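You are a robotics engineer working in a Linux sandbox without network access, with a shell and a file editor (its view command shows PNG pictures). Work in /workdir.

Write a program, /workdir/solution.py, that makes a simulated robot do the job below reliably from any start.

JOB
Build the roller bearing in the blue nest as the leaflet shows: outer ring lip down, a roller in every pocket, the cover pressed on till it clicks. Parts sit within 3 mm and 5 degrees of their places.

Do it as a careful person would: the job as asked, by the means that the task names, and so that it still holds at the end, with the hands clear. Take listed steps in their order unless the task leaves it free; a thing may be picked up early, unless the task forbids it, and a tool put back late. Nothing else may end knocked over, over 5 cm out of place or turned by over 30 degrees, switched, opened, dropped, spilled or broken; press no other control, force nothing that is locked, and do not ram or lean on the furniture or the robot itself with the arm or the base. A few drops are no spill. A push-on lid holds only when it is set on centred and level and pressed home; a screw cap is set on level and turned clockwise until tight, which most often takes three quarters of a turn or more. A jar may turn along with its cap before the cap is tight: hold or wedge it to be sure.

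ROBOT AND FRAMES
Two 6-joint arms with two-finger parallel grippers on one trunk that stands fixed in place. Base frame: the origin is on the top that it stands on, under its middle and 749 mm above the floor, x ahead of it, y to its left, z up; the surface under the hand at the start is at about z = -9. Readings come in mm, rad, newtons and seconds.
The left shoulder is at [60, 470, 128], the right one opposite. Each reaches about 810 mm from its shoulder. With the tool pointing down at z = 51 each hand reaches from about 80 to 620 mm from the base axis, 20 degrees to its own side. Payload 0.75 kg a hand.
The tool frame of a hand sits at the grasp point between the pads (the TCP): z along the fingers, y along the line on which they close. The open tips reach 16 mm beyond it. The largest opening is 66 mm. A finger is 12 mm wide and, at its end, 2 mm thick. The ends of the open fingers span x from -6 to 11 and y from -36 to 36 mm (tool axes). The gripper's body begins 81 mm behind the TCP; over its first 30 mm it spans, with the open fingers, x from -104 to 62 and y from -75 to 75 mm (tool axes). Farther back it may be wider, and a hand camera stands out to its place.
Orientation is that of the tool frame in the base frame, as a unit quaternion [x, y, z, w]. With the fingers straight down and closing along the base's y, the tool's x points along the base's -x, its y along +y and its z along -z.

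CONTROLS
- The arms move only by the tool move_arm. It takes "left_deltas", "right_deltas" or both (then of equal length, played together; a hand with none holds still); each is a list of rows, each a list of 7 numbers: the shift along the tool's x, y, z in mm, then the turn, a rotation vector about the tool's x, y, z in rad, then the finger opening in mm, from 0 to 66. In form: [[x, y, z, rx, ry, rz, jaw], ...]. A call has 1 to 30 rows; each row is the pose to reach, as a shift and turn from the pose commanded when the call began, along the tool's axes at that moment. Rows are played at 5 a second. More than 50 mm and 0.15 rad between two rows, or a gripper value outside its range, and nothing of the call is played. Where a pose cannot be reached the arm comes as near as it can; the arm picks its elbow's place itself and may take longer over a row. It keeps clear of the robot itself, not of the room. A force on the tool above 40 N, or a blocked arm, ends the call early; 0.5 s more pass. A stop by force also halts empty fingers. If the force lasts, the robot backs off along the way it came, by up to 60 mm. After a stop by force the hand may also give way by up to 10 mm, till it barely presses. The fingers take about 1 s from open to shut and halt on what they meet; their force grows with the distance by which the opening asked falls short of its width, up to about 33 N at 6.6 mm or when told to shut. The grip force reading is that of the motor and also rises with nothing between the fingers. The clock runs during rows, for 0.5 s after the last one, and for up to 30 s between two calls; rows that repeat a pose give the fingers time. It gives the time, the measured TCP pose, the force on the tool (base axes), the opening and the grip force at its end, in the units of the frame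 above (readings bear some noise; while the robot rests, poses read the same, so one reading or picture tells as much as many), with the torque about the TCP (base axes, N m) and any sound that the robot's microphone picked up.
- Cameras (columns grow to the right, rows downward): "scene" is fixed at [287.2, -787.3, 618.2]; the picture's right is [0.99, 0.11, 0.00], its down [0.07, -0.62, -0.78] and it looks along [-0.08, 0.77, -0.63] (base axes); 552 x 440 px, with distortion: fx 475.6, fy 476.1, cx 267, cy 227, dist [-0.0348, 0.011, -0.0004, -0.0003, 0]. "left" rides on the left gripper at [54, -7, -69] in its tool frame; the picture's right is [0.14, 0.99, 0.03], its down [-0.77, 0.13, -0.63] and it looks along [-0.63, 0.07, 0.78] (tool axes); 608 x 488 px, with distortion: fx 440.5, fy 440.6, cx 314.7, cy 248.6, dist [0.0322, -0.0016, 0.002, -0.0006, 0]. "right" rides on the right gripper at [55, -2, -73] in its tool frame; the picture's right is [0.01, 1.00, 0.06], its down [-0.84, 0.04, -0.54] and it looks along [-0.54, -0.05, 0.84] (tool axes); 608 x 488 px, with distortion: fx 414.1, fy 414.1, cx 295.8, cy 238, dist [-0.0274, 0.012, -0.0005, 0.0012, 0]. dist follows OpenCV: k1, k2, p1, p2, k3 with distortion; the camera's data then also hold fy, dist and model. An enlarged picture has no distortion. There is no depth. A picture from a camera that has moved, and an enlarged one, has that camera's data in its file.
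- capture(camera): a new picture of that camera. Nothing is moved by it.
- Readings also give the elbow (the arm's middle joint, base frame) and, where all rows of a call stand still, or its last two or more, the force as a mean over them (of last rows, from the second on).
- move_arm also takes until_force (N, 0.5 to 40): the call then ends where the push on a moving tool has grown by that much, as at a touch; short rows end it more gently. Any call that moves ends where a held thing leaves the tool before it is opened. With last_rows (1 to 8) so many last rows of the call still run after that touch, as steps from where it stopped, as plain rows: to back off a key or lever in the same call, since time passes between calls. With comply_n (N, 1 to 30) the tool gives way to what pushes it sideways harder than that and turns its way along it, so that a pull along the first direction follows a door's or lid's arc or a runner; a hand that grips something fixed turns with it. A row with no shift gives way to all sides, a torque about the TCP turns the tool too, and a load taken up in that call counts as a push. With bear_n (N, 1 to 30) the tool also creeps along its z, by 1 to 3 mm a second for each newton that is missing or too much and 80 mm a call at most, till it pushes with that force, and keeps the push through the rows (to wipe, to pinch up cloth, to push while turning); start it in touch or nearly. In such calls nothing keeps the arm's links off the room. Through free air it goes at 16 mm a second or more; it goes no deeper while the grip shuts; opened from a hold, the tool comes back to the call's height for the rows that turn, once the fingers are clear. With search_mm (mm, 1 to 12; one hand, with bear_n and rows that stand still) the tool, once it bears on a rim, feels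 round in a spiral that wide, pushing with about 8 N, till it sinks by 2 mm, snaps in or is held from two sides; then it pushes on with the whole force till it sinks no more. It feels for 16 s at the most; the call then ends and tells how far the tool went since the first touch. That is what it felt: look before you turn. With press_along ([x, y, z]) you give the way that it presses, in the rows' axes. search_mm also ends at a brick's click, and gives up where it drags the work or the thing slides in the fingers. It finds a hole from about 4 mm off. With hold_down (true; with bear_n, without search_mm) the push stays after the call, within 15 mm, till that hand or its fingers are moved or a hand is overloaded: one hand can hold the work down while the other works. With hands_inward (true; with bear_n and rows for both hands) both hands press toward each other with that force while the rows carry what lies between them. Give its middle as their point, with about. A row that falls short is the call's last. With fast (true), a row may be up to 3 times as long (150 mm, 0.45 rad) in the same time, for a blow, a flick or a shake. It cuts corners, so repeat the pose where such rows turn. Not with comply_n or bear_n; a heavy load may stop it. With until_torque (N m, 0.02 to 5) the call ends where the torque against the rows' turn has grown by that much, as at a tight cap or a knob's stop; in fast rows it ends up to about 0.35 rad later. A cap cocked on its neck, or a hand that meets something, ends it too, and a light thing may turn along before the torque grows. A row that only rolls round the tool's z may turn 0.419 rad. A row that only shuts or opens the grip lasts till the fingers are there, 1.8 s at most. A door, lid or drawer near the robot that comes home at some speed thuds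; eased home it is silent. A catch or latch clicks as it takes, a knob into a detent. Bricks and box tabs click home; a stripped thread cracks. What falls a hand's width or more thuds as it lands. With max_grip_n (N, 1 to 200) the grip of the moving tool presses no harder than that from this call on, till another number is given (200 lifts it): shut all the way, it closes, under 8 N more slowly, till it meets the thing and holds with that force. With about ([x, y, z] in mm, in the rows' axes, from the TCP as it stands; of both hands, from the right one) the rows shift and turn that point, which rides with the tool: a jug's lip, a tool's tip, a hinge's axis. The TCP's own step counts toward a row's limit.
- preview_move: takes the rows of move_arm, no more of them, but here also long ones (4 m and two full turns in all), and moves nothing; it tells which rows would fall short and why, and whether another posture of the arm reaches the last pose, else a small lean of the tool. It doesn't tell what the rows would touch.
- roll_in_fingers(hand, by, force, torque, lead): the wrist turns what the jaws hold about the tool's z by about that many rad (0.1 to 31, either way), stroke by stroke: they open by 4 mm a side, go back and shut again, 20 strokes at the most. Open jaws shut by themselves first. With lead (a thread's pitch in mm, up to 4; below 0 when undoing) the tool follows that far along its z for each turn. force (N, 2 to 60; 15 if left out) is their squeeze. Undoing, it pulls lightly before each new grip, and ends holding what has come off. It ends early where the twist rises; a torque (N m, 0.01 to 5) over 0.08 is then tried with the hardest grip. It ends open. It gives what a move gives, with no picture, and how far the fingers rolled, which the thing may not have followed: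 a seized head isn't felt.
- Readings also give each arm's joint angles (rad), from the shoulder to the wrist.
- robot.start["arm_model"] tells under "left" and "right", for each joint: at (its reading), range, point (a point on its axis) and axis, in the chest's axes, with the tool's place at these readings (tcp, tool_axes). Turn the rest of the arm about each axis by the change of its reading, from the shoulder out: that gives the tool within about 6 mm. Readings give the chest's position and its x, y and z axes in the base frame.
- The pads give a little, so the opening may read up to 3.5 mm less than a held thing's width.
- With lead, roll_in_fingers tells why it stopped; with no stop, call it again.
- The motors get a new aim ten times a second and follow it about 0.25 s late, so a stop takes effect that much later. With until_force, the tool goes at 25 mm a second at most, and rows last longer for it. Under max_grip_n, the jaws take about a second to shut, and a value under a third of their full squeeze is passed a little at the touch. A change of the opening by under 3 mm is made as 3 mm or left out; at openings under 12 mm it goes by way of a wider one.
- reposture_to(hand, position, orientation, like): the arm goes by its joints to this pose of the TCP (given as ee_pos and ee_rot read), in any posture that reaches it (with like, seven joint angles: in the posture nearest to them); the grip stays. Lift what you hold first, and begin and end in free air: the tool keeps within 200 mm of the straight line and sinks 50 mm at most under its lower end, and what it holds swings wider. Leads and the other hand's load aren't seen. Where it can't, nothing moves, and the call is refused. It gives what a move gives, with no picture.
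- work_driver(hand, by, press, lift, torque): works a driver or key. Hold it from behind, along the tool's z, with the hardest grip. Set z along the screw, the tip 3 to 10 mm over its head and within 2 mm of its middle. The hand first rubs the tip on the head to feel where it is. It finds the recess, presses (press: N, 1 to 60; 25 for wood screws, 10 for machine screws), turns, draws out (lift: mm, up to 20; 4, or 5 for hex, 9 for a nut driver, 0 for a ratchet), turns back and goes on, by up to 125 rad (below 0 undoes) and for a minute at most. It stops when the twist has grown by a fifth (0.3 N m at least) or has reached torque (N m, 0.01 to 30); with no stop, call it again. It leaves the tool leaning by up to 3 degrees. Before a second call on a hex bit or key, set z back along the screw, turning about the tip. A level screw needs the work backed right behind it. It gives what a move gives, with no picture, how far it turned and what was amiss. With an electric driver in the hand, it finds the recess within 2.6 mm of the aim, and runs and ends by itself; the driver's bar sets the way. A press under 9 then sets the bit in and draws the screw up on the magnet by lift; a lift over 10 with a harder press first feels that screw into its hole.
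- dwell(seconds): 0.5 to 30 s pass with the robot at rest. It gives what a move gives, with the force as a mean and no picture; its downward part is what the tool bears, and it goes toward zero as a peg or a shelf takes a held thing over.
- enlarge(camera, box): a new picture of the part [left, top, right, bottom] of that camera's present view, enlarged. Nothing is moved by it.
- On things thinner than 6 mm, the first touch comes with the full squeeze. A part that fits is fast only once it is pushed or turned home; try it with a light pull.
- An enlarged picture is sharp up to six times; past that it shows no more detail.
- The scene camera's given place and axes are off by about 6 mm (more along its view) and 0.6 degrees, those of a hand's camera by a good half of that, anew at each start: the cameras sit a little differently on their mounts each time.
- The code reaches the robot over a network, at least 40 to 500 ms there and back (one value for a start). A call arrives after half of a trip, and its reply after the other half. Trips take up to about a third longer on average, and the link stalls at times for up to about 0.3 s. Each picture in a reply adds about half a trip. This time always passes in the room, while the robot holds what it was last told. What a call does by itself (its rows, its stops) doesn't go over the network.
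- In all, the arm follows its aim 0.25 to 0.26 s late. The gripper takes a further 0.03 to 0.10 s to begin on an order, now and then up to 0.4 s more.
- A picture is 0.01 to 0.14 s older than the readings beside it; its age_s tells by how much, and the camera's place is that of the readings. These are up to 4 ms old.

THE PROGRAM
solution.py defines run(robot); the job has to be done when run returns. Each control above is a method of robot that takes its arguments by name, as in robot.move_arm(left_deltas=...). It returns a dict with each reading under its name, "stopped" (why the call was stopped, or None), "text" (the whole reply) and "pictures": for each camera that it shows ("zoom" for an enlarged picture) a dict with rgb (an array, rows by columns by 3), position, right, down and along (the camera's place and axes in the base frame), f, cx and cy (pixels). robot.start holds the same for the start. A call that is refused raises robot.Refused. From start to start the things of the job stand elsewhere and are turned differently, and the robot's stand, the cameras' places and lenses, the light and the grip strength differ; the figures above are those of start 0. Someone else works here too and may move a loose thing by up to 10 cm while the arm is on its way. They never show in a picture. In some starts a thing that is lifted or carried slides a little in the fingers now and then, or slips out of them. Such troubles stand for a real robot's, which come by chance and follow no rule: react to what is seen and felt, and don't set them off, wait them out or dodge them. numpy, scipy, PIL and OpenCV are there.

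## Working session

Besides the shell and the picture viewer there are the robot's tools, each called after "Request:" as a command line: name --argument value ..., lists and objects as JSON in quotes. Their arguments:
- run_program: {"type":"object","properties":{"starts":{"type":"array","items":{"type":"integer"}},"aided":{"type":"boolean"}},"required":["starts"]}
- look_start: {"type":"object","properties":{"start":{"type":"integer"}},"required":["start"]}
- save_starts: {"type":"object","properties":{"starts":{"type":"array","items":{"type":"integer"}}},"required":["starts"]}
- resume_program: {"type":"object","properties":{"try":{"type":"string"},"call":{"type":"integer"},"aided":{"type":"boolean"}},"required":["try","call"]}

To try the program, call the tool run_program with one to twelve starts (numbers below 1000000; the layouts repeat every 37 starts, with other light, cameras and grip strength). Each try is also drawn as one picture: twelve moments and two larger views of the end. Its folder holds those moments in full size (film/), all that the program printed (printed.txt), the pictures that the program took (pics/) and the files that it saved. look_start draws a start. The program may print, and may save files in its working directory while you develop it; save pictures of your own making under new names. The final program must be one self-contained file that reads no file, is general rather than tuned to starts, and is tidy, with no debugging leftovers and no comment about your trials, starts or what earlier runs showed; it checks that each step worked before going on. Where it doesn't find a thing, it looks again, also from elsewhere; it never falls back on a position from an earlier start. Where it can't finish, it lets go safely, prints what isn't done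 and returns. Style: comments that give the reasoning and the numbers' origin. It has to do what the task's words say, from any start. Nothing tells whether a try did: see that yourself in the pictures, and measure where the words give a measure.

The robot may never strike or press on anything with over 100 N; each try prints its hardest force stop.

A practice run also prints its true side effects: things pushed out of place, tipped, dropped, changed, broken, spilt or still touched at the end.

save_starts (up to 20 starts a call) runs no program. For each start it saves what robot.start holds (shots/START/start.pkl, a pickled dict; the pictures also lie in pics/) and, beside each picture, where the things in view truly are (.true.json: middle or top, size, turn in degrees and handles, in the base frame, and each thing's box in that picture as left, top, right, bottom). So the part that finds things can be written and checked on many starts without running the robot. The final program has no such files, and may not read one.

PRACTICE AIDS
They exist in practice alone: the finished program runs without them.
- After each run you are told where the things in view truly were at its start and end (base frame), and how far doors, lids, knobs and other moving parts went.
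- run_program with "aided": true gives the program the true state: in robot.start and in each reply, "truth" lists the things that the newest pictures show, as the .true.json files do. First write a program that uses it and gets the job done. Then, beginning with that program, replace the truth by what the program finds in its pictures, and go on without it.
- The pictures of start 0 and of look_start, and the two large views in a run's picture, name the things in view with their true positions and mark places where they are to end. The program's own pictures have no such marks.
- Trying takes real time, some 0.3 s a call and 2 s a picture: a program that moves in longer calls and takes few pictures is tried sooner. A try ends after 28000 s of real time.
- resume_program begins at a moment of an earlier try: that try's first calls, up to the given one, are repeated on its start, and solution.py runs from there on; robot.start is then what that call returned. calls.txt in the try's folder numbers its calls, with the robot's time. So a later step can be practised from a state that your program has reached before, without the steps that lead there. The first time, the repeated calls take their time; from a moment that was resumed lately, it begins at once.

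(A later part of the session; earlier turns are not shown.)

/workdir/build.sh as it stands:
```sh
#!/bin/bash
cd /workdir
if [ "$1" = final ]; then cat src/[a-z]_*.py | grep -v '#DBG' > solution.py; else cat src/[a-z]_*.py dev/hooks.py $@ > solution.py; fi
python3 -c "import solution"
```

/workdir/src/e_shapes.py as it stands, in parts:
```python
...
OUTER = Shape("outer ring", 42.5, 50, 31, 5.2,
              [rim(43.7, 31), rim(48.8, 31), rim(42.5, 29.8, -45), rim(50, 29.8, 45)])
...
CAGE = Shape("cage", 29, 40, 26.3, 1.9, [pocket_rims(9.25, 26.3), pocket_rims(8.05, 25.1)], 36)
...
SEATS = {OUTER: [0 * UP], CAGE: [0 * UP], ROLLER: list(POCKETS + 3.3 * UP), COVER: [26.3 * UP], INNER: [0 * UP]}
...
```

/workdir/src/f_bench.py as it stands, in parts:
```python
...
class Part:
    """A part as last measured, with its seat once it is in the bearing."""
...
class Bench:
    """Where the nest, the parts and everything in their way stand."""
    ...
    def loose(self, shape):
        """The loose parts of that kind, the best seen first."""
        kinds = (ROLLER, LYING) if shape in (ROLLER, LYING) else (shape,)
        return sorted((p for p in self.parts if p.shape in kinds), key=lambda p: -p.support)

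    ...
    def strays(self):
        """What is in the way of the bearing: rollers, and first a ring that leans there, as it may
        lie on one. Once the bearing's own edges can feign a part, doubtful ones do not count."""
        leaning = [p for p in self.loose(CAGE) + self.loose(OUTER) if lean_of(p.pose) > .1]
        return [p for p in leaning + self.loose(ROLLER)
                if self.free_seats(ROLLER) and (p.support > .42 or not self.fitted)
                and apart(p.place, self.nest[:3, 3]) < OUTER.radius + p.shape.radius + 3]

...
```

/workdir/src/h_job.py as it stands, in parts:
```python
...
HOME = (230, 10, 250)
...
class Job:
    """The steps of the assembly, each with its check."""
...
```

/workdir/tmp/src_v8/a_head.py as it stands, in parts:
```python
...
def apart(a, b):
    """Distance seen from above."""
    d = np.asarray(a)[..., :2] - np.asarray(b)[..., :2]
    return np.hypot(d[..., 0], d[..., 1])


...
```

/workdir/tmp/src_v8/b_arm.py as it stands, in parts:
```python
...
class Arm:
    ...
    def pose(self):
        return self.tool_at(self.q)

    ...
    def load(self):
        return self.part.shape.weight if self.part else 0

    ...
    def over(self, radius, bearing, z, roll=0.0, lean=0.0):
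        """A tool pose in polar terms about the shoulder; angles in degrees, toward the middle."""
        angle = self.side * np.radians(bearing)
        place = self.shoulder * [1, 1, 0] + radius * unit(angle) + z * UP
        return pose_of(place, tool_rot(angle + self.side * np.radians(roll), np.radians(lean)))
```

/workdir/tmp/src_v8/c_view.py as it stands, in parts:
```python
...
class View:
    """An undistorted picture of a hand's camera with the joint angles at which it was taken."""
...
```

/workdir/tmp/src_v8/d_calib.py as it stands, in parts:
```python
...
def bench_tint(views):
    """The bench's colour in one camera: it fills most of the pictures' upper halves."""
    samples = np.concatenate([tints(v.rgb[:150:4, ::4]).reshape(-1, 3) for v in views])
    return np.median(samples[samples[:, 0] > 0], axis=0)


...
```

Request:
run_program --starts '[3008,3006,3000,3011,1016,2034,3012,3007,3005,2999]'

```text
start 3008: the program ran to its end; ended at 398 s after 225 calls; force stops 0; side effects: none; picture: runs/042_start3008/film.png
truly, at the start (base frame, mm): outer ring middle [225.0, 304.0, 9.0], turned 38.0 degrees; brass cage middle [205.0, 139.0, 6.0], turned 119.0 degrees; bearing roller middle [270.0, 49.0, 5.0], turned -152.0 degrees; bearing roller middle [166.0, -70.0, 5.0], turned 106.0 degrees; bearing roller middle [428.0, -175.0, 5.0], turned -70.0 degrees; bearing roller middle [383.0, -340.0, 5.0], turned 70.0 degrees; bearing roller middle [408.0, -218.0, 5.0], turned 28.0 degrees; bearing roller middle [466.0, -246.0, 5.0], turned -125.0 degrees; bearing roller middle [321.0, -461.0, 5.0], turned 32.0 degrees; bearing roller middle [304.0, -65.0, 16.0], turned -43.0 degrees; bearing roller middle [206.0, -261.0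, 5.0], turned 0.0 degrees; inner ring middle [434.0, 8.0, 9.0], turned 39.0 degrees; brass cage cover middle [379.0, 272.0, 8.0], turned -104.0 degrees; roller holder middle [278.0, -309.0, 1.0], turned -91.0 degrees; wooden rest middle [374.0, 273.0, -1.0], turned -96.0 degrees; leaflet middle [604.0, -138.0, 127.0], turned -92.0 degrees
truly, at the end (base frame, mm): outer ring middle [271.0, -59.0, 20.0], turned -15.0 degrees; brass cage middle [271.0, -58.0, 18.0], turned 113.0 degrees; bearing roller middle [270.0, 49.0, 5.0], turned -152.0 degrees; bearing roller middle [166.0, -70.0, 5.0], turned 106.0 degrees; bearing roller middle [428.0, -175.0, 5.0], turned -70.0 degrees; bearing roller middle [383.0, -340.0, 5.0], turned 70.0 degrees; bearing roller middle [408.0, -218.0, 5.0], turned 28.0 degrees; bearing roller middle [466.0, -246.0, 5.0], turned -125.0 degrees; bearing roller middle [321.0, -461.0, 5.0], turned 32.0 degrees; bearing roller middle [399.0, -278.0, 1.0], turned 180.0 degrees; bearing roller middle [206.0, -261.0, 5.0], turned 0.0 degrees; bearing roller middle [232.0, -481.0, 5.0], turned -53.0 degrees; inner ring middle [434.0, 8.0, 9.0], turned 39.0 degrees; brass cage cover middle [379.0, 272.0, 8.0], turned -104.0 degrees; roller holder middle [278.0, -309.0, 1.0], turned -91.0 degrees; wooden rest middle [374.0, 273.0, -1.0], turned -96.0 degrees
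[' 47 LAID [39.9 4.4 0.0] hide False']
The bearing is built.
fitted 2 click False circles 0 presses 0 stops 0

start 3006: the program ran to its end; ended at 389 s after 193 calls; force stops 0; side effects: none; picture: runs/042_start3006/film.png
truly, at the start (base frame, mm): outer ring middle [436.0, -16.0, 6.0], turned 14.0 degrees; brass cage middle [127.0, 149.0, 4.0], turned -78.0 degrees; bearing roller middle [420.0, 112.0, 2.0], turned 68.0 degrees; bearing roller middle [341.0, -47.0, 14.0], turned -134.0 degrees; bearing roller middle [471.0, -114.0, 2.0], turned -12.0 degrees; bearing roller middle [392.0, -164.0, 2.0], turned -109.0 degrees; bearing roller middle [401.0, -246.0, 2.0], turned 118.0 degrees; bearing roller middle [395.0, -317.0, 2.0], turned 14.0 degrees; bearing roller middle [378.0, -101.0, 2.0], turned -23.0 degrees; bearing roller middle [242.0, 55.0, 14.0], turned 72.0 degrees; bearing roller middle [189.0, -477.0, 2.0], turned -44.0 degrees; bearing roller middle [191.0, -63.0, 2.0], turned 44.0 degrees; inner ring middle [326.0, 188.0, 6.0], turned -30.0 degrees; brass cage cover middle [354.0, 335.0, 5.0], turned 78.0 degrees; roller holder middle [282.0, -257.0, -2.0], turned -96.0 degrees; wooden rest middle [355.0, 337.0, -3.0], turned -124.0 degrees
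truly, at the end (base frame, mm): outer ring middle [288.0, 0.0, 18.0], turned -17.0 degrees; brass cage middle [288.0, 0.0, 16.0], turned 10.0 degrees; bearing roller middle [420.0, 112.0, 2.0], turned 68.0 degrees; bearing roller middle [304.0, -9.0, 10.0], turned -53.0 degrees; bearing roller middle [471.0, -114.0, 2.0], turned -12.0 degrees; bearing roller middle [392.0, -164.0, 2.0], turned -109.0 degrees; bearing roller middle [401.0, -246.0, 2.0], turned 118.0 degrees; bearing roller middle [395.0, -317.0, 2.0], turned 14.0 degrees; bearing roller middle [378.0, -101.0, 2.0], turned -23.0 degrees; bearing roller middle [242.0, 55.0, 14.0], turned 72.0 degrees; bearing roller middle [189.0, -477.0, 2.0], turned -44.0 degrees; bearing roller middle [191.0, -63.0, 2.0], turned 44.0 degrees; inner ring middle [326.0, 188.0, 6.0], turned -30.0 degrees; brass cage cover middle [354.0, 335.0, 5.0], turned 78.0 degrees; wooden rest middle [355.0, 337.0, -3.0], turned -124.0 degrees; roller holder middle [282.0, -257.0, -2.0], turned -96.0 degrees
[' 47 LAID [-13.3 24.1 0.0] hide True']
The bearing is built.
fitted 2 click False circles 0 presses 0 stops 0

start 3000: the program ran to its end; ended at 394 s after 221 calls; force stops 0; side effects: none; picture: runs/042_start3000/film.png
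truly, at the start (base frame, mm): outer ring middle [255.0, 355.0, 11.0], turned 107.0 degrees; brass cage middle [406.0, 148.0, 8.0], turned -60.0 degrees; bearing roller middle [135.0, -91.0, 7.0], turned -141.0 degrees; bearing roller middle [338.0, -221.0, 7.0], turned 151.0 degrees; bearing roller middle [352.0, -271.0, 7.0], turned 6.0 degrees; bearing roller middle [63.0, -71.0, 7.0], turned 20.0 degrees; bearing roller middle [366.0, -343.0, 7.0], turned -110.0 degrees; bearing roller middle [324.0, -51.0, 7.0], turned -72.0 degrees; bearing roller middle [292.0, 30.0, 18.0], turned -60.0 degrees; bearing roller middle [102.0, -6.0, 7.0], turned -51.0 degrees; bearing roller middle [90.0, 60.0, 7.0], turned 56.0 degrees; bearing roller middle [381.0, -29.0, 7.0], turned -110.0 degrees; inner ring middle [129.0, 248.0, 11.0], turned -106.0 degrees; brass cage cover middle [374.0, 244.0, 11.0], turned -58.0 degrees; roller holder middle [238.0, -190.0, 3.0], turned -89.0 degrees; wooden rest middle [376.0, 240.0, 2.0], turned -52.0 degrees
truly, at the end (base frame, mm): outer ring middle [230.0, 66.0, 22.0], turned 81.0 degrees; brass cage middle [230.0, 66.0, 20.0], turned -72.0 degrees; bearing roller middle [135.0, -91.0, 7.0], turned -141.0 degrees; bearing roller middle [338.0, -221.0, 7.0], turned 151.0 degrees; bearing roller middle [352.0, -271.0, 7.0], turned 6.0 degrees; bearing roller middle [63.0, -71.0, 7.0], turned 20.0 degrees; bearing roller middle [366.0, -343.0, 7.0], turned -110.0 degrees; bearing roller middle [324.0, -51.0, 7.0], turned -72.0 degrees; bearing roller middle [246.0, 69.0, 14.0], turned -12.0 degrees; bearing roller middle [102.0, -6.0, 7.0], turned -51.0 degrees; bearing roller middle [90.0, 60.0, 7.0], turned 56.0 degrees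; bearing roller middle [381.0, -29.0, 7.0], turned -110.0 degrees; inner ring middle [129.0, 248.0, 11.0], turned -106.0 degrees; brass cage cover middle [374.0, 244.0, 11.0], turned -58.0 degrees; wooden rest middle [376.0, 240.0, 2.0], turned -52.0 degrees; roller holder middle [238.0, -190.0, 3.0], turned -89.0 degrees
[' 47 LAID [-26.6 10.6 0.0] hide True']
The bearing is built.
fitted 2 click False circles 0 presses 1 stops 0

start 3011: the program ran to its end; ended at 566 s after 266 calls; force stops 0; side effects: none; picture: runs/042_start3011/film.png
truly, at the start (base frame, mm): outer ring middle [139.0, 70.0, 8.0], turned -86.0 degrees; bearing roller middle [302.0, -95.0, 5.0], turned 25.0 degrees; bearing roller middle [277.0, 19.0, 16.0], turned 68.0 degrees; bearing roller middle [139.0, -262.0, 5.0], turned -80.0 degrees; bearing roller middle [417.0, -136.0, 5.0], turned -25.0 degrees; bearing roller middle [454.0, -182.0, 5.0], turned -108.0 degrees; bearing roller middle [343.0, -79.0, 8.0], turned -152.0 degrees; bearing roller middle [234.0, -32.0, 16.0], turned -1.0 degrees; bearing roller middle [123.0, -193.0, 5.0], turned 16.0 degrees; bearing roller middle [233.0, -101.0, 5.0], turned -79.0 degrees; bearing roller middle [324.0, -427.0, 5.0], turned 10.0 degrees; inner ring middle [474.0, 42.0, 8.0], turned -120.0 degrees; brass cage cover middle [355.0, 200.0, 9.0], turned -141.0 degrees; wooden rest middle [357.0, 202.0, 0.0], turned -134.0 degrees; roller holder middle [290.0, -256.0, 1.0], turned -80.0 degrees; leaflet middle [639.0, -18.0, 135.0], turned -91.0 degrees
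truly, at the end (base frame, mm): outer ring middle [297.0, 2.0, 20.0], turned -16.0 degrees; brass cage middle [296.0, 1.0, 17.0], turned 64.0 degrees; bearing roller middle [302.0, -95.0, 5.0], turned 25.0 degrees; bearing roller middle [119.0, -139.0, 1.0], turned -17.0 degrees; bearing roller middle [139.0, -262.0, 5.0], turned -80.0 degrees; bearing roller middle [417.0, -136.0, 5.0], turned -25.0 degrees; bearing roller middle [343.0, -79.0, 8.0], turned -152.0 degrees; bearing roller middle [234.0, -32.0, 16.0], turned -1.0 degrees; bearing roller middle [123.0, -193.0, 5.0], turned 16.0 degrees; bearing roller middle [233.0, -101.0, 5.0], turned -79.0 degrees; bearing roller middle [324.0, -427.0, 5.0], turned 10.0 degrees; inner ring middle [474.0, 42.0, 8.0], turned -120.0 degrees; brass cage cover middle [355.0, 200.0, 9.0], turned -141.0 degrees; roller holder middle [290.0, -256.0, 1.0], turned -80.0 degrees; wooden rest middle [357.0, 202.0, 0.0], turned -134.0 degrees
A step failed: the lying roller slipped out of the fingers.
[' 47 LAID [20.7 20.4 0.0] hide False']
The bearing is built.
fitted 2 click False circles 2 presses 0 stops 0
 57 the lying roller slipped out of the fingers

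start 1016: the program ran to its end; ended at 497 s after 250 calls; force stops 0; side effects: none; picture: runs/042_start1016/film.png
truly, at the start (base frame, mm): outer ring middle [182.0, 225.0, 10.0], turned -114.0 degrees; brass cage middle [446.0, -86.0, 8.0], turned -2.0 degrees; bearing roller middle [124.0, -239.0, 6.0], turned -163.0 degrees; bearing roller middle [317.0, -87.0, 6.0], turned 71.0 degrees; bearing roller middle [428.0, -176.0, 6.0], turned -53.0 degrees; bearing roller middle [191.0, -156.0, 6.0], turned -137.0 degrees; bearing roller middle [170.0, -277.0, 6.0], turned 19.0 degrees; bearing roller middle [292.0, -28.0, 18.0], turned -58.0 degrees; bearing roller middle [278.0, 20.0, 18.0], turned -32.0 degrees; bearing roller middle [291.0, 145.0, 6.0], turned 42.0 degrees; bearing roller middle [387.0, -20.0, 2.0], turned 84.0 degrees; bearing roller middle [401.0, -237.0, 6.0], turned 112.0 degrees; inner ring middle [140.0, 33.0, 10.0], turned -51.0 degrees; brass cage cover middle [389.0, 328.0, 9.0], turned 129.0 degrees; roller holder middle [303.0, -240.0, 2.0], turned 95.0 degrees; wooden rest middle [384.0, 330.0, 1.0], turned -87.0 degrees
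truly, at the end (base frame, mm): outer ring middle [294.0, 15.0, 22.0], turned -80.0 degrees; brass cage middle [294.0, 15.0, 20.0], turned 31.0 degrees; bearing roller middle [124.0, -239.0, 6.0], turned -163.0 degrees; bearing roller middle [317.0, -87.0, 6.0], turned 71.0 degrees; bearing roller middle [428.0, -176.0, 6.0], turned -53.0 degrees; bearing roller middle [191.0, -156.0, 6.0], turned -137.0 degrees; bearing roller middle [170.0, -277.0, 6.0], turned 19.0 degrees; bearing roller middle [279.0, 16.0, 14.0], turned -76.0 degrees; bearing roller middle [181.0, 117.0, 6.0], turned -41.0 degrees; bearing roller middle [291.0, 145.0, 6.0], turned 42.0 degrees; bearing roller middle [387.0, -20.0, 2.0], turned 84.0 degrees; bearing roller middle [401.0, -237.0, 6.0], turned 112.0 degrees; inner ring middle [140.0, 33.0, 10.0], turned -51.0 degrees; brass cage cover middle [389.0, 328.0, 9.0], turned 129.0 degrees; wooden rest middle [384.0, 330.0, 1.0], turned -87.0 degrees; roller holder middle [303.0, -240.0, 2.0], turned 95.0 degrees
[' 47 LAID [-23.5 10.2 0.0] hide True']
The bearing is built.
fitted 2 click False circles 3 presses 1 stops 0

start 2034: the program ran to its end; ended at 378 s after 202 calls; force stops 0; side effects: none; picture: runs/042_start2034/film.png
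truly, at the start (base frame, mm): outer ring middle [190.0, 185.0, 8.0], turned -77.0 degrees; brass cage middle [132.0, 321.0, 6.0], turned 128.0 degrees; bearing roller middle [478.0, -207.0, 4.0], turned -52.0 degrees; bearing roller middle [475.0, -67.0, 4.0], turned -57.0 degrees; bearing roller middle [433.0, -44.0, 4.0], turned -162.0 degrees; bearing roller middle [283.0, -7.0, 16.0], turned -139.0 degrees; bearing roller middle [310.0, -191.0, 4.0], turned 32.0 degrees; bearing roller middle [371.0, 9.0, 4.0], turned -59.0 degrees; bearing roller middle [472.0, -343.0, 4.0], turned -136.0 degrees; bearing roller middle [210.0, 1.0, 16.0], turned -125.0 degrees; inner ring middle [427.0, 40.0, 8.0], turned 84.0 degrees; brass cage cover middle [316.0, 205.0, 7.0], turned 63.0 degrees; wooden rest middle [313.0, 206.0, -1.0], turned -115.0 degrees; roller holder middle [308.0, -319.0, 0.0], turned -85.0 degrees; leaflet middle [629.0, -102.0, 124.0], turned -80.0 degrees
truly, at the end (base frame, mm): outer ring middle [275.0, -26.0, 20.0], turned -58.0 degrees; brass cage middle [274.0, -26.0, 18.0], turned 50.0 degrees; bearing roller middle [478.0, -207.0, 4.0], turned -52.0 degrees; bearing roller middle [475.0, -67.0, 4.0], turned -57.0 degrees; bearing roller middle [433.0, -44.0, 4.0], turned -162.0 degrees; bearing roller middle [269.0, -42.0, 12.0], turned 99.0 degrees; bearing roller middle [310.0, -191.0, 4.0], turned 32.0 degrees; bearing roller middle [371.0, 9.0, 4.0], turned -59.0 degrees; bearing roller middle [472.0, -343.0, 4.0], turned -136.0 degrees; bearing roller middle [210.0, 1.0, 16.0], turned -125.0 degrees; bearing roller middle [539.0, -397.0, 4.0], turned -26.0 degrees; inner ring middle [427.0, 40.0, 8.0], turned 84.0 degrees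; brass cage cover middle [316.0, 205.0, 7.0], turned 63.0 degrees; roller holder middle [308.0, -319.0, 0.0], turned -85.0 degrees; wooden rest middle [313.0, 206.0, -1.0], turned -115.0 degrees
[' 47 LAID [-2.7 -25.8 0.0] hide True']
The bearing is built.
fitted 2 click False circles 0 presses 0 stops 0

start 3012: the program ran to its end; ended at 401 s after 208 calls; force stops 0; side effects: none; picture: runs/042_start3012/film.png
truly, at the start (base frame, mm): outer ring middle [452.0, 201.0, 12.0], turned -32.0 degrees; brass cage middle [181.0, 180.0, 10.0], turned 14.0 degrees; bearing roller middle [450.0, -332.0, 8.0], turned 63.0 degrees; bearing roller middle [457.0, -179.0, 8.0], turned 4.0 degrees; bearing roller middle [443.0, -398.0, 8.0], turned -175.0 degrees; bearing roller middle [469.0, 55.0, 8.0], turned -11.0 degrees; bearing roller middle [487.0, -15.0, 8.0], turned -83.0 degrees; bearing roller middle [470.0, -57.0, 8.0], turned 14.0 degrees; bearing roller middle [397.0, 77.0, 8.0], turned 146.0 degrees; bearing roller middle [250.0, -391.0, 8.0], turned -52.0 degrees; bearing roller middle [417.0, -22.0, 8.0], turned 115.0 degrees; bearing roller middle [100.0, -45.0, 8.0], turned 178.0 degrees; inner ring middle [323.0, 240.0, 12.0], turned 15.0 degrees; brass cage cover middle [357.0, 381.0, 10.0], turned -58.0 degrees; roller holder middle [298.0, -208.0, 4.0], turned -88.0 degrees; leaflet middle [636.0, 38.0, 132.0], turned -88.0 degrees
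truly, at the end (base frame, mm): outer ring middle [286.0, 36.0, 23.0], turned -76.0 degrees; brass cage middle [286.0, 35.0, 21.0], turned 29.0 degrees; bearing roller middle [450.0, -332.0, 8.0], turned 63.0 degrees; bearing roller middle [457.0, -179.0, 8.0], turned 4.0 degrees; bearing roller middle [443.0, -398.0, 8.0], turned -175.0 degrees; bearing roller middle [469.0, 55.0, 8.0], turned -11.0 degrees; bearing roller middle [487.0, -15.0, 8.0], turned -83.0 degrees; bearing roller middle [470.0, -57.0, 8.0], turned 14.0 degrees; bearing roller middle [297.0, 38.0, 16.0], turned -171.0 degrees; bearing roller middle [250.0, -391.0, 8.0], turned -52.0 degrees; bearing roller middle [417.0, -22.0, 8.0], turned 115.0 degrees; bearing roller middle [100.0, -45.0, 8.0], turned 178.0 degrees; inner ring middle [323.0, 240.0, 12.0], turned 15.0 degrees; brass cage cover middle [357.0, 381.0, 10.0], turned -58.0 degrees; wooden rest middle [355.0, 384.0, 2.0], turned -51.0 degrees; roller holder middle [298.0, -208.0, 4.0], turned -88.0 degrees
[' 47 LAID [25.5 -1.1 0.0] hide True']
The bearing is built.
fitted 2 click False circles 4 presses 0 stops 0

start 3007: the program ran to its end; ended at 418 s after 218 calls; force stops 0; side effects: none; picture: runs/042_start3007/film.png
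truly, at the start (base frame, mm): outer ring middle [189.0, 228.0, 9.0], turned -90.0 degrees; brass cage middle [421.0, 193.0, 7.0], turned 46.0 degrees; bearing roller middle [424.0, -189.0, 5.0], turned 104.0 degrees; bearing roller middle [467.0, 77.0, 5.0], turned -166.0 degrees; bearing roller middle [290.0, -39.0, 5.0], turned -144.0 degrees; bearing roller middle [383.0, -114.0, 5.0], turned -42.0 degrees; bearing roller middle [138.0, -23.0, 5.0], turned -66.0 degrees; bearing roller middle [404.0, 38.0, 5.0], turned -128.0 degrees; bearing roller middle [388.0, -385.0, 5.0], turned -70.0 degrees; bearing roller middle [493.0, -284.0, 5.0], turned -124.0 degrees; bearing roller middle [204.0, -157.0, 5.0], turned -83.0 degrees; inner ring middle [147.0, 355.0, 9.0], turned 72.0 degrees; brass cage cover middle [448.0, 325.0, 7.0], turned 89.0 degrees; roller holder middle [301.0, -207.0, 1.0], turned -89.0 degrees; wooden rest middle [450.0, 325.0, -1.0], turned -94.0 degrees; leaflet middle [627.0, 22.0, 135.0], turned -82.0 degrees
truly, at the end (base frame, mm): outer ring middle [284.0, 43.0, 21.0], turned -89.0 degrees; brass cage middle [284.0, 42.0, 18.0], turned -1.0 degrees; bearing roller middle [424.0, -189.0, 5.0], turned 104.0 degrees; bearing roller middle [467.0, 77.0, 5.0], turned -166.0 degrees; bearing roller middle [303.0, 48.0, 13.0], turned 13.0 degrees; bearing roller middle [383.0, -114.0, 5.0], turned -42.0 degrees; bearing roller middle [138.0, -23.0, 5.0], turned -66.0 degrees; bearing roller middle [404.0, 38.0, 5.0], turned -128.0 degrees; bearing roller middle [388.0, -385.0, 5.0], turned -70.0 degrees; bearing roller middle [493.0, -284.0, 5.0], turned -124.0 degrees; bearing roller middle [204.0, -157.0, 5.0], turned -83.0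 degrees; inner ring middle [147.0, 355.0, 9.0], turned 72.0 degrees; brass cage cover middle [448.0, 325.0, 7.0], turned 89.0 degrees; wooden rest middle [450.0, 325.0, -1.0], turned -94.0 degrees; roller holder middle [301.0, -207.0, 1.0], turned -89.0 degrees
[' 47 LAID [-24.7 -7.5 0.0] hide True']
The bearing is built.
fitted 2 click False circles 3 presses 0 stops 0

start 3005: the program ran to its end; ended at 426 s after 229 calls; force stops 0; side effects: none; picture: runs/042_start3005/film.png
truly, at the start (base frame, mm): outer ring middle [384.0, 25.0, 14.0], turned 18.0 degrees; brass cage middle [205.0, 442.0, 12.0], turned 47.0 degrees; bearing roller middle [330.0, 199.0, 11.0], turned -156.0 degrees; bearing roller middle [285.0, -79.0, 11.0], turned 62.0 degrees; bearing roller middle [355.0, -154.0, 11.0], turned 21.0 degrees; bearing roller middle [457.0, -20.0, 11.0], turned -57.0 degrees; bearing roller middle [447.0, -271.0, 11.0], turned -19.0 degrees; bearing roller middle [24.0, -117.0, 11.0], turned 126.0 degrees; bearing roller middle [267.0, -365.0, 11.0], turned 97.0 degrees; bearing roller middle [115.0, -28.0, 11.0], turned 145.0 degrees; bearing roller middle [204.0, -90.0, 11.0], turned -23.0 degrees; bearing roller middle [130.0, -139.0, 11.0], turned 76.0 degrees; inner ring middle [207.0, 162.0, 14.0], turned -17.0 degrees; brass cage cover middle [348.0, 308.0, 13.0], turned -57.0 degrees; roller holder middle [266.0, -227.0, 7.0], turned -85.0 degrees; wooden rest middle [346.0, 309.0, 5.0], turned -67.0 degrees
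truly, at the end (base frame, mm): outer ring middle [246.0, 23.0, 25.0], turned -60.0 degrees; brass cage middle [246.0, 22.0, 23.0], turned 105.0 degrees; bearing roller middle [330.0, 199.0, 11.0], turned -156.0 degrees; bearing roller middle [120.0, 103.0, 7.0], turned -126.0 degrees; bearing roller middle [355.0, -154.0, 11.0], turned 21.0 degrees; bearing roller middle [457.0, -20.0, 11.0], turned -57.0 degrees; bearing roller middle [447.0, -271.0, 11.0], turned -19.0 degrees; bearing roller middle [24.0, -117.0, 11.0], turned 126.0 degrees; bearing roller middle [267.0, -365.0, 11.0], turned 97.0 degrees; bearing roller middle [115.0, -28.0, 11.0], turned 145.0 degrees; bearing roller middle [204.0, -90.0, 11.0], turned -23.0 degrees; bearing roller middle [130.0, -139.0, 11.0], turned 76.0 degrees; inner ring middle [207.0, 162.0, 14.0], turned -17.0 degrees; brass cage cover middle [348.0, 308.0, 13.0], turned -57.0 degrees; wooden rest middle [346.0, 309.0, 5.0], turned -67.0 degrees; roller holder middle [266.0, -227.0, 7.0], turned -85.0 degrees
[' 47 LAID [-27.9 -17.8 0.0] hide False']
The bearing is built.
fitted 2 click False circles 1 presses 0 stops 0

start 2999: the program ran to its end; ended at 445 s after 253 calls; force stops 0; side effects: none; picture: runs/042_start2999/film.png
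truly, at the start (base frame, mm): outer ring middle [84.0, 239.0, 13.0], turned -64.0 degrees; brass cage middle [401.0, 220.0, 11.0], turned 129.0 degrees; bearing roller middle [431.0, 6.0, 9.0], turned -119.0 degrees; bearing roller middle [447.0, -47.0, 9.0], turned -95.0 degrees; bearing roller middle [334.0, 174.0, 13.0], turned 46.0 degrees; bearing roller middle [347.0, -330.0, 9.0], turned -47.0 degrees; bearing roller middle [206.0, -18.0, 9.0], turned -44.0 degrees; bearing roller middle [403.0, 107.0, 9.0], turned -66.0 degrees; bearing roller middle [386.0, -8.0, 9.0], turned 44.0 degrees; bearing roller middle [181.0, -318.0, 9.0], turned -15.0 degrees; bearing roller middle [445.0, -188.0, 9.0], turned 127.0 degrees; bearing roller middle [201.0, -104.0, 9.0], turned -134.0 degrees; inner ring middle [370.0, 455.0, 13.0], turned -156.0 degrees; brass cage cover middle [421.0, 337.0, 12.0], turned 139.0 degrees; roller holder middle [310.0, -153.0, 5.0], turned -88.0 degrees; wooden rest middle [419.0, 342.0, 4.0], turned -62.0 degrees
truly, at the end (base frame, mm): outer ring middle [290.0, 92.0, 24.0], turned -34.0 degrees; brass cage middle [290.0, 92.0, 22.0], turned 122.0 degrees; bearing roller middle [431.0, 6.0, 9.0], turned -119.0 degrees; bearing roller middle [447.0, -47.0, 9.0], turned -95.0 degrees; bearing roller middle [259.0, 238.0, 5.0], turned -1.0 degrees; bearing roller middle [347.0, -330.0, 9.0], turned -47.0 degrees; bearing roller middle [206.0, -18.0, 9.0], turned -44.0 degrees; bearing roller middle [403.0, 107.0, 9.0], turned -66.0 degrees; bearing roller middle [386.0, -8.0, 9.0], turned 44.0 degrees; bearing roller middle [445.0, -188.0, 9.0], turned 127.0 degrees; bearing roller middle [201.0, -104.0, 9.0], turned -134.0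 degrees; inner ring middle [370.0, 455.0, 13.0], turned -156.0 degrees; brass cage cover middle [421.0, 337.0, 12.0], turned 139.0 degrees; wooden rest middle [419.0, 342.0, 4.0], turned -62.0 degrees; roller holder middle [310.0, -153.0, 5.0], turned -88.0 degrees; leaflet middle [604.0, 146.0, 132.0], turned -88.0 degrees
A step failed: the cage slipped out of the fingers.
[' 47 LAID [16.6 -21.9 0.0] hide True']
The bearing is built.
fitted 2 click False circles 0 presses 0 stops 0
 63 the cage slipped out of the fingers
```

```bash
cd /workdir && ./build.sh && sed -n 222,232p runs/040_start3008/calls.txt; for d in runs/042_*; do echo $d; awk '/LAID/{f=1} f&&/found lying|TAKE/' $d/notes.txt | cut -c1-110; done
```

```text
222 384.2 s move_arm
223 384.2 s enlarge
224 398.0 s move_arm
225 398.1 s capture
226 399.7 s move_arm
227 399.8 s capture
228 401.6 s move_arm
229 401.7 s capture
230 403.1 s move_arm
231 403.2 s capture
232 405.1 s move_arm
runs/042_start1016
 53 found lying roller [387.2 -18.3 -0.0] 0.58
 53 found lying roller [262.0 39.8 12.7] 0.38
 56 found lying roller [262.7 40.2 12.7] 0.36
 56 TAKE roller [279.6 15.9 11.9] -> [180.0 120.0 0.0] left 3.42 lean 12.00 roll [1.00 -2.00]
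 63 found lying roller [262.1 39.7 12.7] 0.58
 63 TAKE outer ring [181.8 225.7 -0.2] -> [294.5 15.6 12.7] left 2.76 lean 0.00 roll [-1.00 39.00]
 69 found lying roller [273.1 17.8 12.7] 0.52
 69 TAKE cage [446.5 -84.2 0.7] -> [294.8 15.7 12.7] right 4.03 lean 12.00 roll [-21.00 -35.00]
runs/042_start2034
 53 found lying roller [273.2 -55.9 12.4] 0.45
 56 found lying roller [273.1 -55.2 12.4] 0.54
 56 TAKE outer ring [194.8 185.2 0.2] -> [278.1 -26.9 12.4] left 3.75 lean 12.00 roll [-0.00 32.00]
 62 found lying roller [270.9 -42.7 12.4] 0.66
 62 TAKE cage [137.0 321.7 0.1] -> [278.5 -27.2 12.4] left 4.44 lean 12.00 roll [73.00 -31.00]
runs/042_start2999
 53 found lying roller [304.8 73.5 11.8] 0.54
 56 found lying roller [304.9 73.0 11.8] 0.54
 56 TAKE outer ring [85.1 238.6 -0.0] -> [292.9 93.5 11.8] left 2.36 lean 0.00 roll [-2.00 -3.00]
 62 found lying roller [304.9 74.4 11.8] 0.54
 62 TAKE cage [402.6 222.8 0.0] -> [292.9 93.7 11.8] left 2.22 lean 0.00 roll [-7.00 7.00]
 69 found lying roller [305.8 73.9 11.8] 0.40
 69 found lying roller [342.1 30.7 11.8] 0.32
 72 found lying roller [306.2 73.8 11.8] 0.50
 72 TAKE lying roller [306.2 73.8 11.8] -> [260.0 240.0 0.0] left 12.80 lean 0.00 tip 0.41 True roll [-79.00 7
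 76 found lying roller [260.1 239.1 0.0] 0.42
 79 TAKE cage [358.1 218.3 0.4] -> [292.9 93.7 11.8] left 2.22 lean 0.00 roll [-1.00 7.00]
runs/042_start3000
 53 found lying roller [208.4 77.5 11.8] 0.50
 56 found lying roller [208.5 77.6 11.8] 0.40
 56 TAKE outer ring [256.5 358.9 0.5] -> [234.4 69.3 11.8] left 2.34 lean 0.00 roll [-1.00 4.00]
 62 found lying roller [207.9 76.6 11.8] 0.62
 62 TAKE cage [409.3 152.6 0.4] -> [234.1 69.2 11.8] left 2.19 lean 0.00 roll [-10.00 -4.00]
runs/042_start3005
 53 found lying roller [224.0 5.1 11.7] 0.46
 56 found lying roller [224.0 5.5 11.7] 0.49
 56 TAKE lying roller [224.0 5.5 11.7] -> [120.0 100.0 0.0] left 8.77 lean 0.00 tip 0.00 False roll [26.00 43.
 60 found lying roller [123.0 103.9 0.0] 0.50
 63 TAKE outer ring [386.3 25.4 -0.3] -> [249.0 23.5 11.7] left 4.30 lean 0.00 roll [78.00 8.00]
 69 TAKE cage [208.6 442.8 0.6] -> [248.9 23.3 11.7] left 3.37 lean 0.00 roll [-88.00 21.00]
runs/042_start3006
 53 found lying roller [272.6 27.7 12.1] 0.45
 56 found lying roller [272.4 27.1 12.1] 0.50
 56 TAKE outer ring [433.3 -17.0 -0.1] -> [284.9 -0.5 12.1] right 6.47 lean 12.00 roll [-47.00 7.00]
 62 found lying roller [279.0 19.8 12.1] 0.50
 62 TAKE cage [123.1 149.1 0.5] -> [284.7 -0.4 12.1] left 3.41 lean 0.00 roll [-8.00 68.00]
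runs/042_start3007
 53 found lying roller [262.0 38.7 12.3] 0.42
 56 found lying roller [261.9 38.0 12.3] 0.47
 56 TAKE outer ring [190.4 231.6 -0.1] -> [287.2 47.6 12.3] left 2.40 lean 0.00 roll [-1.00 -3.00]
 62 found lying roller [262.1 38.8 12.3] 0.55
 62 TAKE cage [422.4 198.2 0.2] -> [287.3 47.6 12.3] left 2.42 lean 0.00 roll [16.00 -7.00]
runs/042_start3008
 53 found lying roller [308.8 -60.3 12.5] 0.37
 56 found lying roller [308.5 -60.5 12.5] 0.35
 56 TAKE lying roller [308.5 -60.5 12.5] -> [400.0 -280.0 0.0] right 13.08 lean 0.00 tip -0.41 True roll [-23.
 60 found lying roller [398.2 -277.8 0.0] 0.44
 63 TAKE outer ring [221.7 303.0 -0.3] -> [270.1 -60.4 12.5] left 5.53 lean 12.00 roll [7.00 -42.00]
 69 TAKE cage [202.4 137.1 -0.5] -> [269.8 -60.3 12.5] left 6.27 lean 24.00 roll [2.00 -3.00]
runs/042_start3011
 53 found lying roller [315.0 20.0 11.5] 0.40
 56 found lying roller [315.0 20.4 11.5] 0.42
 56 TAKE lying roller [315.0 20.4 11.5] -> [160.0 -40.0 0.0] left 12.04 lean 12.00 roll [16.00 -55.00]
 63 found lying roller [300.3 17.0 11.5] 0.39
 66 found lying roller [300.4 17.0 11.5] 0.44
 66 TAKE lying roller [300.4 17.0 11.5] -> [120.0 -140.0 0.0] right 11.12 lean 12.00 roll [-4.00 9.00]
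 70 found lying roller [118.7 -140.5 0.0] 0.44
 73 TAKE outer ring [140.9 69.5 0.0] -> [297.9 -1.4 11.5] left 3.78 lean 0.00 roll [1.00 60.00]
 79 TAKE cage [94.0 244.1 0.9] -> [297.8 -1.6 11.5] left 3.53 lean 12.00 roll [1.00 18.00]
runs/042_start3012
 53 found lying roller [306.7 32.9 11.9] 0.40
 56 found lying roller [306.6 32.9 11.9] 0.42
 56 TAKE outer ring [448.3 197.6 -0.0] -> [282.7 31.9 11.9] left 2.57 lean 0.00 roll [-5.00 -22.00]
 62 found lying roller [307.0 32.0 11.9] 0.46
 62 TAKE cage [177.1 176.5 -0.2] -> [282.7 32.0 11.9] left 2.57 lean 0.00 roll [4.00 14.00]
```

Request:
resume_program --try "040_start3008" --call 231

```text
start 3008: the program crashed; ended at 403 s after 0 calls; force stops 0; side effects: none; picture: runs/043_start3008/film.png
truly, at the start (base frame, mm): outer ring middle [225.0, 304.0, 9.0], turned 38.0 degrees; brass cage middle [205.0, 139.0, 6.0], turned 119.0 degrees; bearing roller middle [270.0, 49.0, 5.0], turned -152.0 degrees; bearing roller middle [166.0, -70.0, 5.0], turned 106.0 degrees; bearing roller middle [428.0, -175.0, 5.0], turned -70.0 degrees; bearing roller middle [383.0, -340.0, 5.0], turned 70.0 degrees; bearing roller middle [408.0, -218.0, 5.0], turned 28.0 degrees; bearing roller middle [466.0, -246.0, 5.0], turned -125.0 degrees; bearing roller middle [321.0, -461.0, 5.0], turned 32.0 degrees; bearing roller middle [304.0, -65.0, 16.0], turned -43.0 degrees; bearing roller middle [206.0, -261.0, 5.0], turned 0.0 degrees; inner ring middle [434.0, 8.0, 9.0], turned 39.0 degrees; brass cage cover middle [379.0, 272.0, 8.0], turned -104.0 degrees; roller holder middle [278.0, -309.0, 1.0], turned -91.0 degrees; wooden rest middle [374.0, 273.0, -1.0], turned -96.0 degrees; leaflet middle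 [604.0, -138.0, 127.0], turned -92.0 degrees
truly, at the end (base frame, mm): outer ring middle [271.0, -59.0, 20.0], turned 53.0 degrees; brass cage middle [270.0, -59.0, 27.0], turned 113.0 degrees; bearing roller middle [270.0, 49.0, 5.0], turned -152.0 degrees; bearing roller middle [166.0, -70.0, 5.0], turned 106.0 degrees; bearing roller middle [428.0, -175.0, 5.0], turned -70.0 degrees; bearing roller middle [383.0, -340.0, 5.0], turned 70.0 degrees; bearing roller middle [408.0, -218.0, 5.0], turned 28.0 degrees; bearing roller middle [466.0, -246.0, 5.0], turned -125.0 degrees; bearing roller middle [321.0, -461.0, 5.0], turned 32.0 degrees; bearing roller middle [251.0, -35.0, 12.0], turned 153.0 degrees; bearing roller middle [206.0, -261.0, 5.0], turned 0.0 degrees; bearing roller middle [232.0, -481.0, 5.0], turned -53.0 degrees; inner ring middle [434.0, 8.0, 9.0], turned 39.0 degrees; brass cage cover middle [379.0, 272.0, 8.0], turned -104.0 degrees; wooden rest middle [374.0, 273.0, -1.0], turned -96.0 degrees; roller holder middle [278.0, -309.0, 1.0], turned -91.0 degrees
Traceback (most recent call last):
  File "solution.py", line 1769, in run
    try: _run(robot)
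         ~~~~^^^^^^^
  File "solution.py", line 1722, in run
    job = Job(robot)
  File "solution.py", line 1765, in job
    _job(self, robot); LOG['job'] = self
    ~~~~^^^^^^^^^^^^^
  File "solution.py", line 1263, in __init__
    self.arms = [Arm(robot, hand) for hand in ("left", "right")]
                 ~~~^^^^^^^^^^^^^
  File "solution.py", line 167, in __init__
    self.lens = robot.start["pictures"][hand]
                ~~~~~~~~~~~~~~~~~~~~~~~^^^^^^
KeyError: 'right'

Traceback (most recent call last):
  File "solution.py", line 1772, in run
    j = LOG['job']
        ~~~^^^^^^^
KeyError: 'job'
```

```bash
cd /workdir && cat > dev/fresh.py <<'E'


# practice only: a resumed try's robot.start lacks some pictures
_ji = Job.__init__
def _fresh(self, robot):
    pictures = {h: robot.capture(camera=h)['pictures'][h] for h in ('left', 'right')}
    robot.start['pictures'] = pictures
    _ji(self, robot)
Job.__init__ = _fresh
_gb = Job.get_bearings
def _known(self):
    _gb(self)
    b = self.bench
    ring = b.loose(OUTER)[0]
    b.parts.remove(ring); ring.seat = SEATS[OUTER][0]; b.fitted = [ring]
Job.get_bearings = _known
E
./build.sh dev/fresh.py
```

```text
(no output)
```

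Request:
resume_program --try "040_start3008" --call 231

```text
start 3008: the program ran to its end; ended at 750 s after 200 calls; force stops 0; side effects: none; picture: runs/044_start3008/film.png
truly, at the start (base frame, mm): outer ring middle [225.0, 304.0, 9.0], turned 38.0 degrees; brass cage middle [205.0, 139.0, 6.0], turned 119.0 degrees; bearing roller middle [270.0, 49.0, 5.0], turned -152.0 degrees; bearing roller middle [166.0, -70.0, 5.0], turned 106.0 degrees; bearing roller middle [428.0, -175.0, 5.0], turned -70.0 degrees; bearing roller middle [383.0, -340.0, 5.0], turned 70.0 degrees; bearing roller middle [408.0, -218.0, 5.0], turned 28.0 degrees; bearing roller middle [466.0, -246.0, 5.0], turned -125.0 degrees; bearing roller middle [321.0, -461.0, 5.0], turned 32.0 degrees; bearing roller middle [304.0, -65.0, 16.0], turned -43.0 degrees; bearing roller middle [206.0, -261.0, 5.0], turned 0.0 degrees; inner ring middle [434.0, 8.0, 9.0], turned 39.0 degrees; brass cage cover middle [379.0, 272.0, 8.0], turned -104.0 degrees; roller holder middle [278.0, -309.0, 1.0], turned -91.0 degrees; wooden rest middle [374.0, 273.0, -1.0], turned -96.0 degrees; leaflet middle [604.0, -138.0, 127.0], turned -92.0 degrees
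truly, at the end (base frame, mm): outer ring middle [271.0, -59.0, 20.0], turned 53.0 degrees; brass cage middle [270.0, -59.0, 27.0], turned 113.0 degrees; bearing roller middle [270.0, 49.0, 5.0], turned -152.0 degrees; bearing roller middle [166.0, -70.0, 5.0], turned 106.0 degrees; bearing roller middle [428.0, -175.0, 5.0], turned -70.0 degrees; bearing roller middle [383.0, -340.0, 5.0], turned 70.0 degrees; bearing roller middle [408.0, -218.0, 5.0], turned 28.0 degrees; bearing roller middle [466.0, -246.0, 5.0], turned -125.0 degrees; bearing roller middle [321.0, -461.0, 5.0], turned 32.0 degrees; bearing roller middle [251.0, -35.0, 12.0], turned 153.0 degrees; bearing roller middle [206.0, -261.0, 5.0], turned 0.0 degrees; bearing roller middle [232.0, -481.0, 5.0], turned -53.0 degrees; inner ring middle [434.0, 8.0, 9.0], turned 39.0 degrees; brass cage cover middle [379.0, 272.0, 8.0], turned -104.0 degrees; roller holder middle [278.0, -309.0, 1.0], turned -91.0 degrees; wooden rest middle [374.0, 273.0, -1.0], turned -96.0 degrees
Stopped because the nest was not found. Not done: 1 x outer ring, 1 x cage, 10 x roller, 1 x cover, 1 x inner ring, the click.
fitted None click False circles 0 presses 0 stops 0
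```

```bash
cd /workdir && cat > dev/fresh.py <<'E'


# practice only: goes on from a moment of a try of the final build
import glob as _glob, json as _json
_ji = Job.__init__
def _fresh(self, robot):
    pictures = {h: robot.capture(camera=h)['pictures'][h] for h in ('left', 'right')}
    robot.start['pictures'] = pictures
    _ji(self, robot)
Job.__init__ = _fresh
def _known(self, run='040_start3008'):
    A = {a.hand: a for a in self.arms}
    for a, e in zip(self.arms, np.load(f'/workdir/tmp/cal_{run}.npy')): a.errors = e
    fs = sorted([f for f in _glob.glob(f'/workdir/runs/{run}/pics/*.png') if '/000_' not in f], key=lambda f: int(f.split('/')[-1].split('_')[0]))[:46]
    V = [View(A[f.split('_')[-1][:-4]], dict(_json.load(open(f[:-3] + 'json')), rgb=cv2.imread(f)[..., ::-1])) for f in fs]
    for a in self.arms:
        mine = [v for v in V if v.arm is a]
        a.bench_tint, a.sample = bench_tint(mine), mine[-1]
    b = self.bench = Bench(self.arms, V)
    b.parts = [p for p in b.parts if p.shape not in (OUTER, CAGE) and p not in b.strays()]
    b.fitted = [Part(OUTER, b.nest, seat=SEATS[OUTER][0])]
    self.arm = min(self.arms, key=lambda a: apart(a.pose[:3, 3], a.over(*HOME)[:3, 3]) * -1)
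Job.get_bearings = _known
E
./build.sh dev/fresh.py
```

```text
(no output)
```

Request:
resume_program --try "040_start3008" --call 231

```text
start 3008: the program ran to its end; ended at 1111 s after 443 calls; force stops 0; side effects: none; picture: runs/045_start3008/film.png
truly, at the start (base frame, mm): outer ring middle [225.0, 304.0, 9.0], turned 38.0 degrees; brass cage middle [205.0, 139.0, 6.0], turned 119.0 degrees; bearing roller middle [270.0, 49.0, 5.0], turned -152.0 degrees; bearing roller middle [166.0, -70.0, 5.0], turned 106.0 degrees; bearing roller middle [428.0, -175.0, 5.0], turned -70.0 degrees; bearing roller middle [383.0, -340.0, 5.0], turned 70.0 degrees; bearing roller middle [408.0, -218.0, 5.0], turned 28.0 degrees; bearing roller middle [466.0, -246.0, 5.0], turned -125.0 degrees; bearing roller middle [321.0, -461.0, 5.0], turned 32.0 degrees; bearing roller middle [304.0, -65.0, 16.0], turned -43.0 degrees; bearing roller middle [206.0, -261.0, 5.0], turned 0.0 degrees; inner ring middle [434.0, 8.0, 9.0], turned 39.0 degrees; brass cage cover middle [379.0, 272.0, 8.0], turned -104.0 degrees; roller holder middle [278.0, -309.0, 1.0], turned -91.0 degrees; wooden rest middle [374.0, 273.0, -1.0], turned -96.0 degrees; leaflet middle [604.0, -138.0, 127.0], turned -92.0 degrees
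truly, at the end (base frame, mm): outer ring middle [272.0, -59.0, 20.0], turned 53.0 degrees; brass cage middle [272.0, -59.0, 18.0], turned 144.0 degrees; bearing roller middle [261.0, -24.0, 19.0], turned -158.0 degrees; bearing roller middle [261.0, -92.0, 19.0], turned 100.0 degrees; bearing roller middle [243.0, -37.0, 19.0], turned -45.0 degrees; bearing roller middle [243.0, -80.0, 19.0], turned 115.0 degrees; bearing roller middle [301.0, -37.0, 19.0], turned 62.0 degrees; bearing roller middle [283.0, -93.0, 19.0], turned -111.0 degrees; bearing roller middle [236.0, -59.0, 19.0], turned 106.0 degrees; bearing roller middle [283.0, -25.0, 19.0], turned 168.0 degrees; bearing roller middle [301.0, -79.0, 19.0], turned -1.0 degrees; bearing roller middle [308.0, -58.0, 19.0], turned 44.0 degrees; inner ring middle [271.0, -58.0, 20.0], turned 28.0 degrees; brass cage cover middle [272.0, -59.0, 34.0], turned -43.0 degrees; roller holder middle [278.0, -309.0, 1.0], turned -91.0 degrees; wooden rest middle [374.0, 274.0, -1.0], turned -97.0 degrees
The bearing is built.
fitted 14 click True circles 2 presses 1 stops 0
```

```bash
cd /workdir && awk '$1>=49' runs/045_start3008/notes.txt | grep -v '    ' | head -40 | cut -c1-160; ./build.sh final; md5sum solution.py; diff tmp/solution_v8.py solution.py; awk 'length>120' solution.py | wc -l; python3 -c "
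for s in range(4000,4040): print(s,s%37,end=' | ')"
```

```text
 49 found cage [266.7 -57.8 21.0] 0.67 tilt 13.01
 49 TAKE cage [266.7 -57.8 21.0] -> [120.0 -220.0 0.0] right 3.22 lean 0.00 roll [16.00 -3.00]
 50   see [0.5 0.4 -0.0] 0.89 0
 50   at grip [0.4 0.1 -0.2 -0.2 -0.1 0.0]
 50   shut -2.57
 50   put down [0.6 0.9 0.1 0.1 -0.0 0.4]
 53 found cage [120.1 -218.6 -0.7] 0.55
 56 found lying roller [249.2 -37.3 12.3] 0.48
 56 TAKE lying roller [249.2 -37.3 12.3] -> [120.0 -120.0 0.0] right 15.05 lean 0.00 tip 0.41 True roll [-16.00 28.00]
 57   see [0.2 0.4 0.0] 0.63 0.09
 57   at grip [0.1 -0.5 1.2 0.5 -0.1 -0.2]
 57   at grip [0.3 0.5 -0.8 0.4 0.2 -0.3]
 57   shut -1.48
 57   put down [0.9 1.2 -0.6 0.2 0.1 -0.3]
 60 found lying roller [120.9 -121.4 0.0] 0.45
 63 TAKE cage [120.1 -218.6 -0.7] -> [270.0 -60.7 12.3] right 2.30 lean 0.00 roll [-4.00 -2.00]
 64   see [0.5 -0.1 0.0] 0.86 0
 64   at grip [0.3 0.0 0.6 -0.0 -0.1 0.2]
 64   shut -2.57
 65   hold 8.70 [-0.5 -0.4 -0.6 -0.3 -0.2 -0.3] 0.80 [-0.3 -0.2 -1.0 -0.4 -0.3 -0.3] 0.86
 65   nest [-0.6 -0.1 0.0]
 66   bearing [-0.5 -0.1 -3.0]
 66   inspect [-0.4 0.0 -0.7] 0.17 0.82
 66 TAKE roller [164.2 -72.3 -0.0] -> [258.6 -94.5 15.7] right 2.13 lean 0.00 roll [-4.00 -8.00]
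 67   see [-0.1 0.5 0.0] 0.86 0.00
 67   at grip [0.6 0.6 0.3 0.1 -0.0 -0.1]
 67   shut -1.68
 68   hold 14.10 [0.2 0.5 -0.2 -0.2 0.2 0.0] 0.68 [0.6 0.5 -1.1 -0.4 -0.0 0.0] 0.75
 68   nest [-0.2 -0.2 -0.2]
 69   bearing [-0.0 0.2 -0.6]
 69   inspect [-0.4 -0.3 1.0] 0.01 0.76
 69   pockets 1 [-71 -29 -20 -64 -56 -86 -72 65 -76 -87]
 69 TAKE roller [382.2 -340.8 -0.0] -> [240.7 -81.2 15.7] right 2.15 lean 0.00 roll [-3.00 -4.00]
 70   see [0.2 -0.1 0.0] 0.86 0.00
 70   at grip [0.2 0.2 -0.1 0.2 0.1 -0.3]
 70   shut -1.48
 71   hold 14.30 [0.2 0.4 -0.3 -0.1 0.3 0.0] 0.78 [0.9 0.4 -1.7 -0.4 -0.0 0.0] 0.83
 71   nest [-0.1 -0.0 -0.1]
 72   bearing [0.0 -0.3 0.3]
 72   inspect [-0.5 -0.0 1.4] 0.01 0.76
cfdc9ea6146ebfeb319670ab226ff898  solution.py
761,762c761,767
<     begun again and again from round the best pose so far."""
<     top, best = pose_of(shape.height * UP), (pose, 0)
---
>     begun with a lean to each side, and then again and again from round the best pose so far."""
>     def about_top(start, step):
>         return nudged(start @ pose_of(shape.height * UP), step) @ pose_of(-shape.height * UP)
> 
>     spread = (3, 3, 3, .1, .1, .1)
>     leans = [about_top(pose, np.r_[2 * UP, .2 * way]) for way in unit(np.radians(np.arange(0, 360, 30)))]
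>     best = best_fit(shape, [pose] + leans, views, spread)
764c769
<         found = fit(shape, nudged(best[0] @ top, step) @ inverse(top), views, (3, 3, 3, .1, .1, .1))
---
>         found = fit(shape, about_top(best[0], step), views, spread)
948,949c953,957
<         """Loose rollers in the way of the bearing."""
<         return [p for p in self.loose(ROLLER) if self.free_seats(ROLLER) and p.support > .42
---
>         """What is in the way of the bearing: rollers, and first a ring that leans there, as it may
>         lie on one. Once the bearing's own edges can feign a part, doubtful ones do not count."""
>         leaning = [p for p in self.loose(CAGE) + self.loose(OUTER) if lean_of(p.pose) > .1]
>         return [p for p in leaning + self.loose(ROLLER)
>                 if self.free_seats(ROLLER) and (p.support > .42 or not self.fitted)
1583a1592,1594
>         if shape in (OUTER, CAGE):
>             # A roller in the nest is easily missed from afar, and would end up under these.
>             self.look_round(grid_round(bench.nest[:3, 3], 85), 3)
1589c1600
<         if part.shape is not shape:
---
>         if part.shape is not shape or (shape.bore and part in bench.strays()):
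1661,1662d1671
<         # Rollers that stand on the nest are easily missed, and would be in the outer ring's way.
<         self.persist(self.look_round, grid_round(self.bench.nest[:3, 3], 85), 3)
0
4000 4 | 4001 5 | 4002 6 | 4003 7 | 4004 8 | 4005 9 | 4006 10 | 4007 11 | 4008 12 | 4009 13 | 4010 14 | 4011 15 | 4012 16 | 4013 17 | 4014 18 | 4015 19 | 4016 20 | 4017 21 | 4018 22 | 4019 23 | 4020 24 | 4021 25 | 4022 26 | 4023 27 | 4024 28 | 4025 29 | 4026 30 | 4027 31 | 4028 32 | 4029 33 | 4030 34 | 4031 35 | 4032 36 | 4033 0 | 4034 1 | 4035 2 | 4036 3 | 4037 4 | 4038 5 | 4039 6 | 
```

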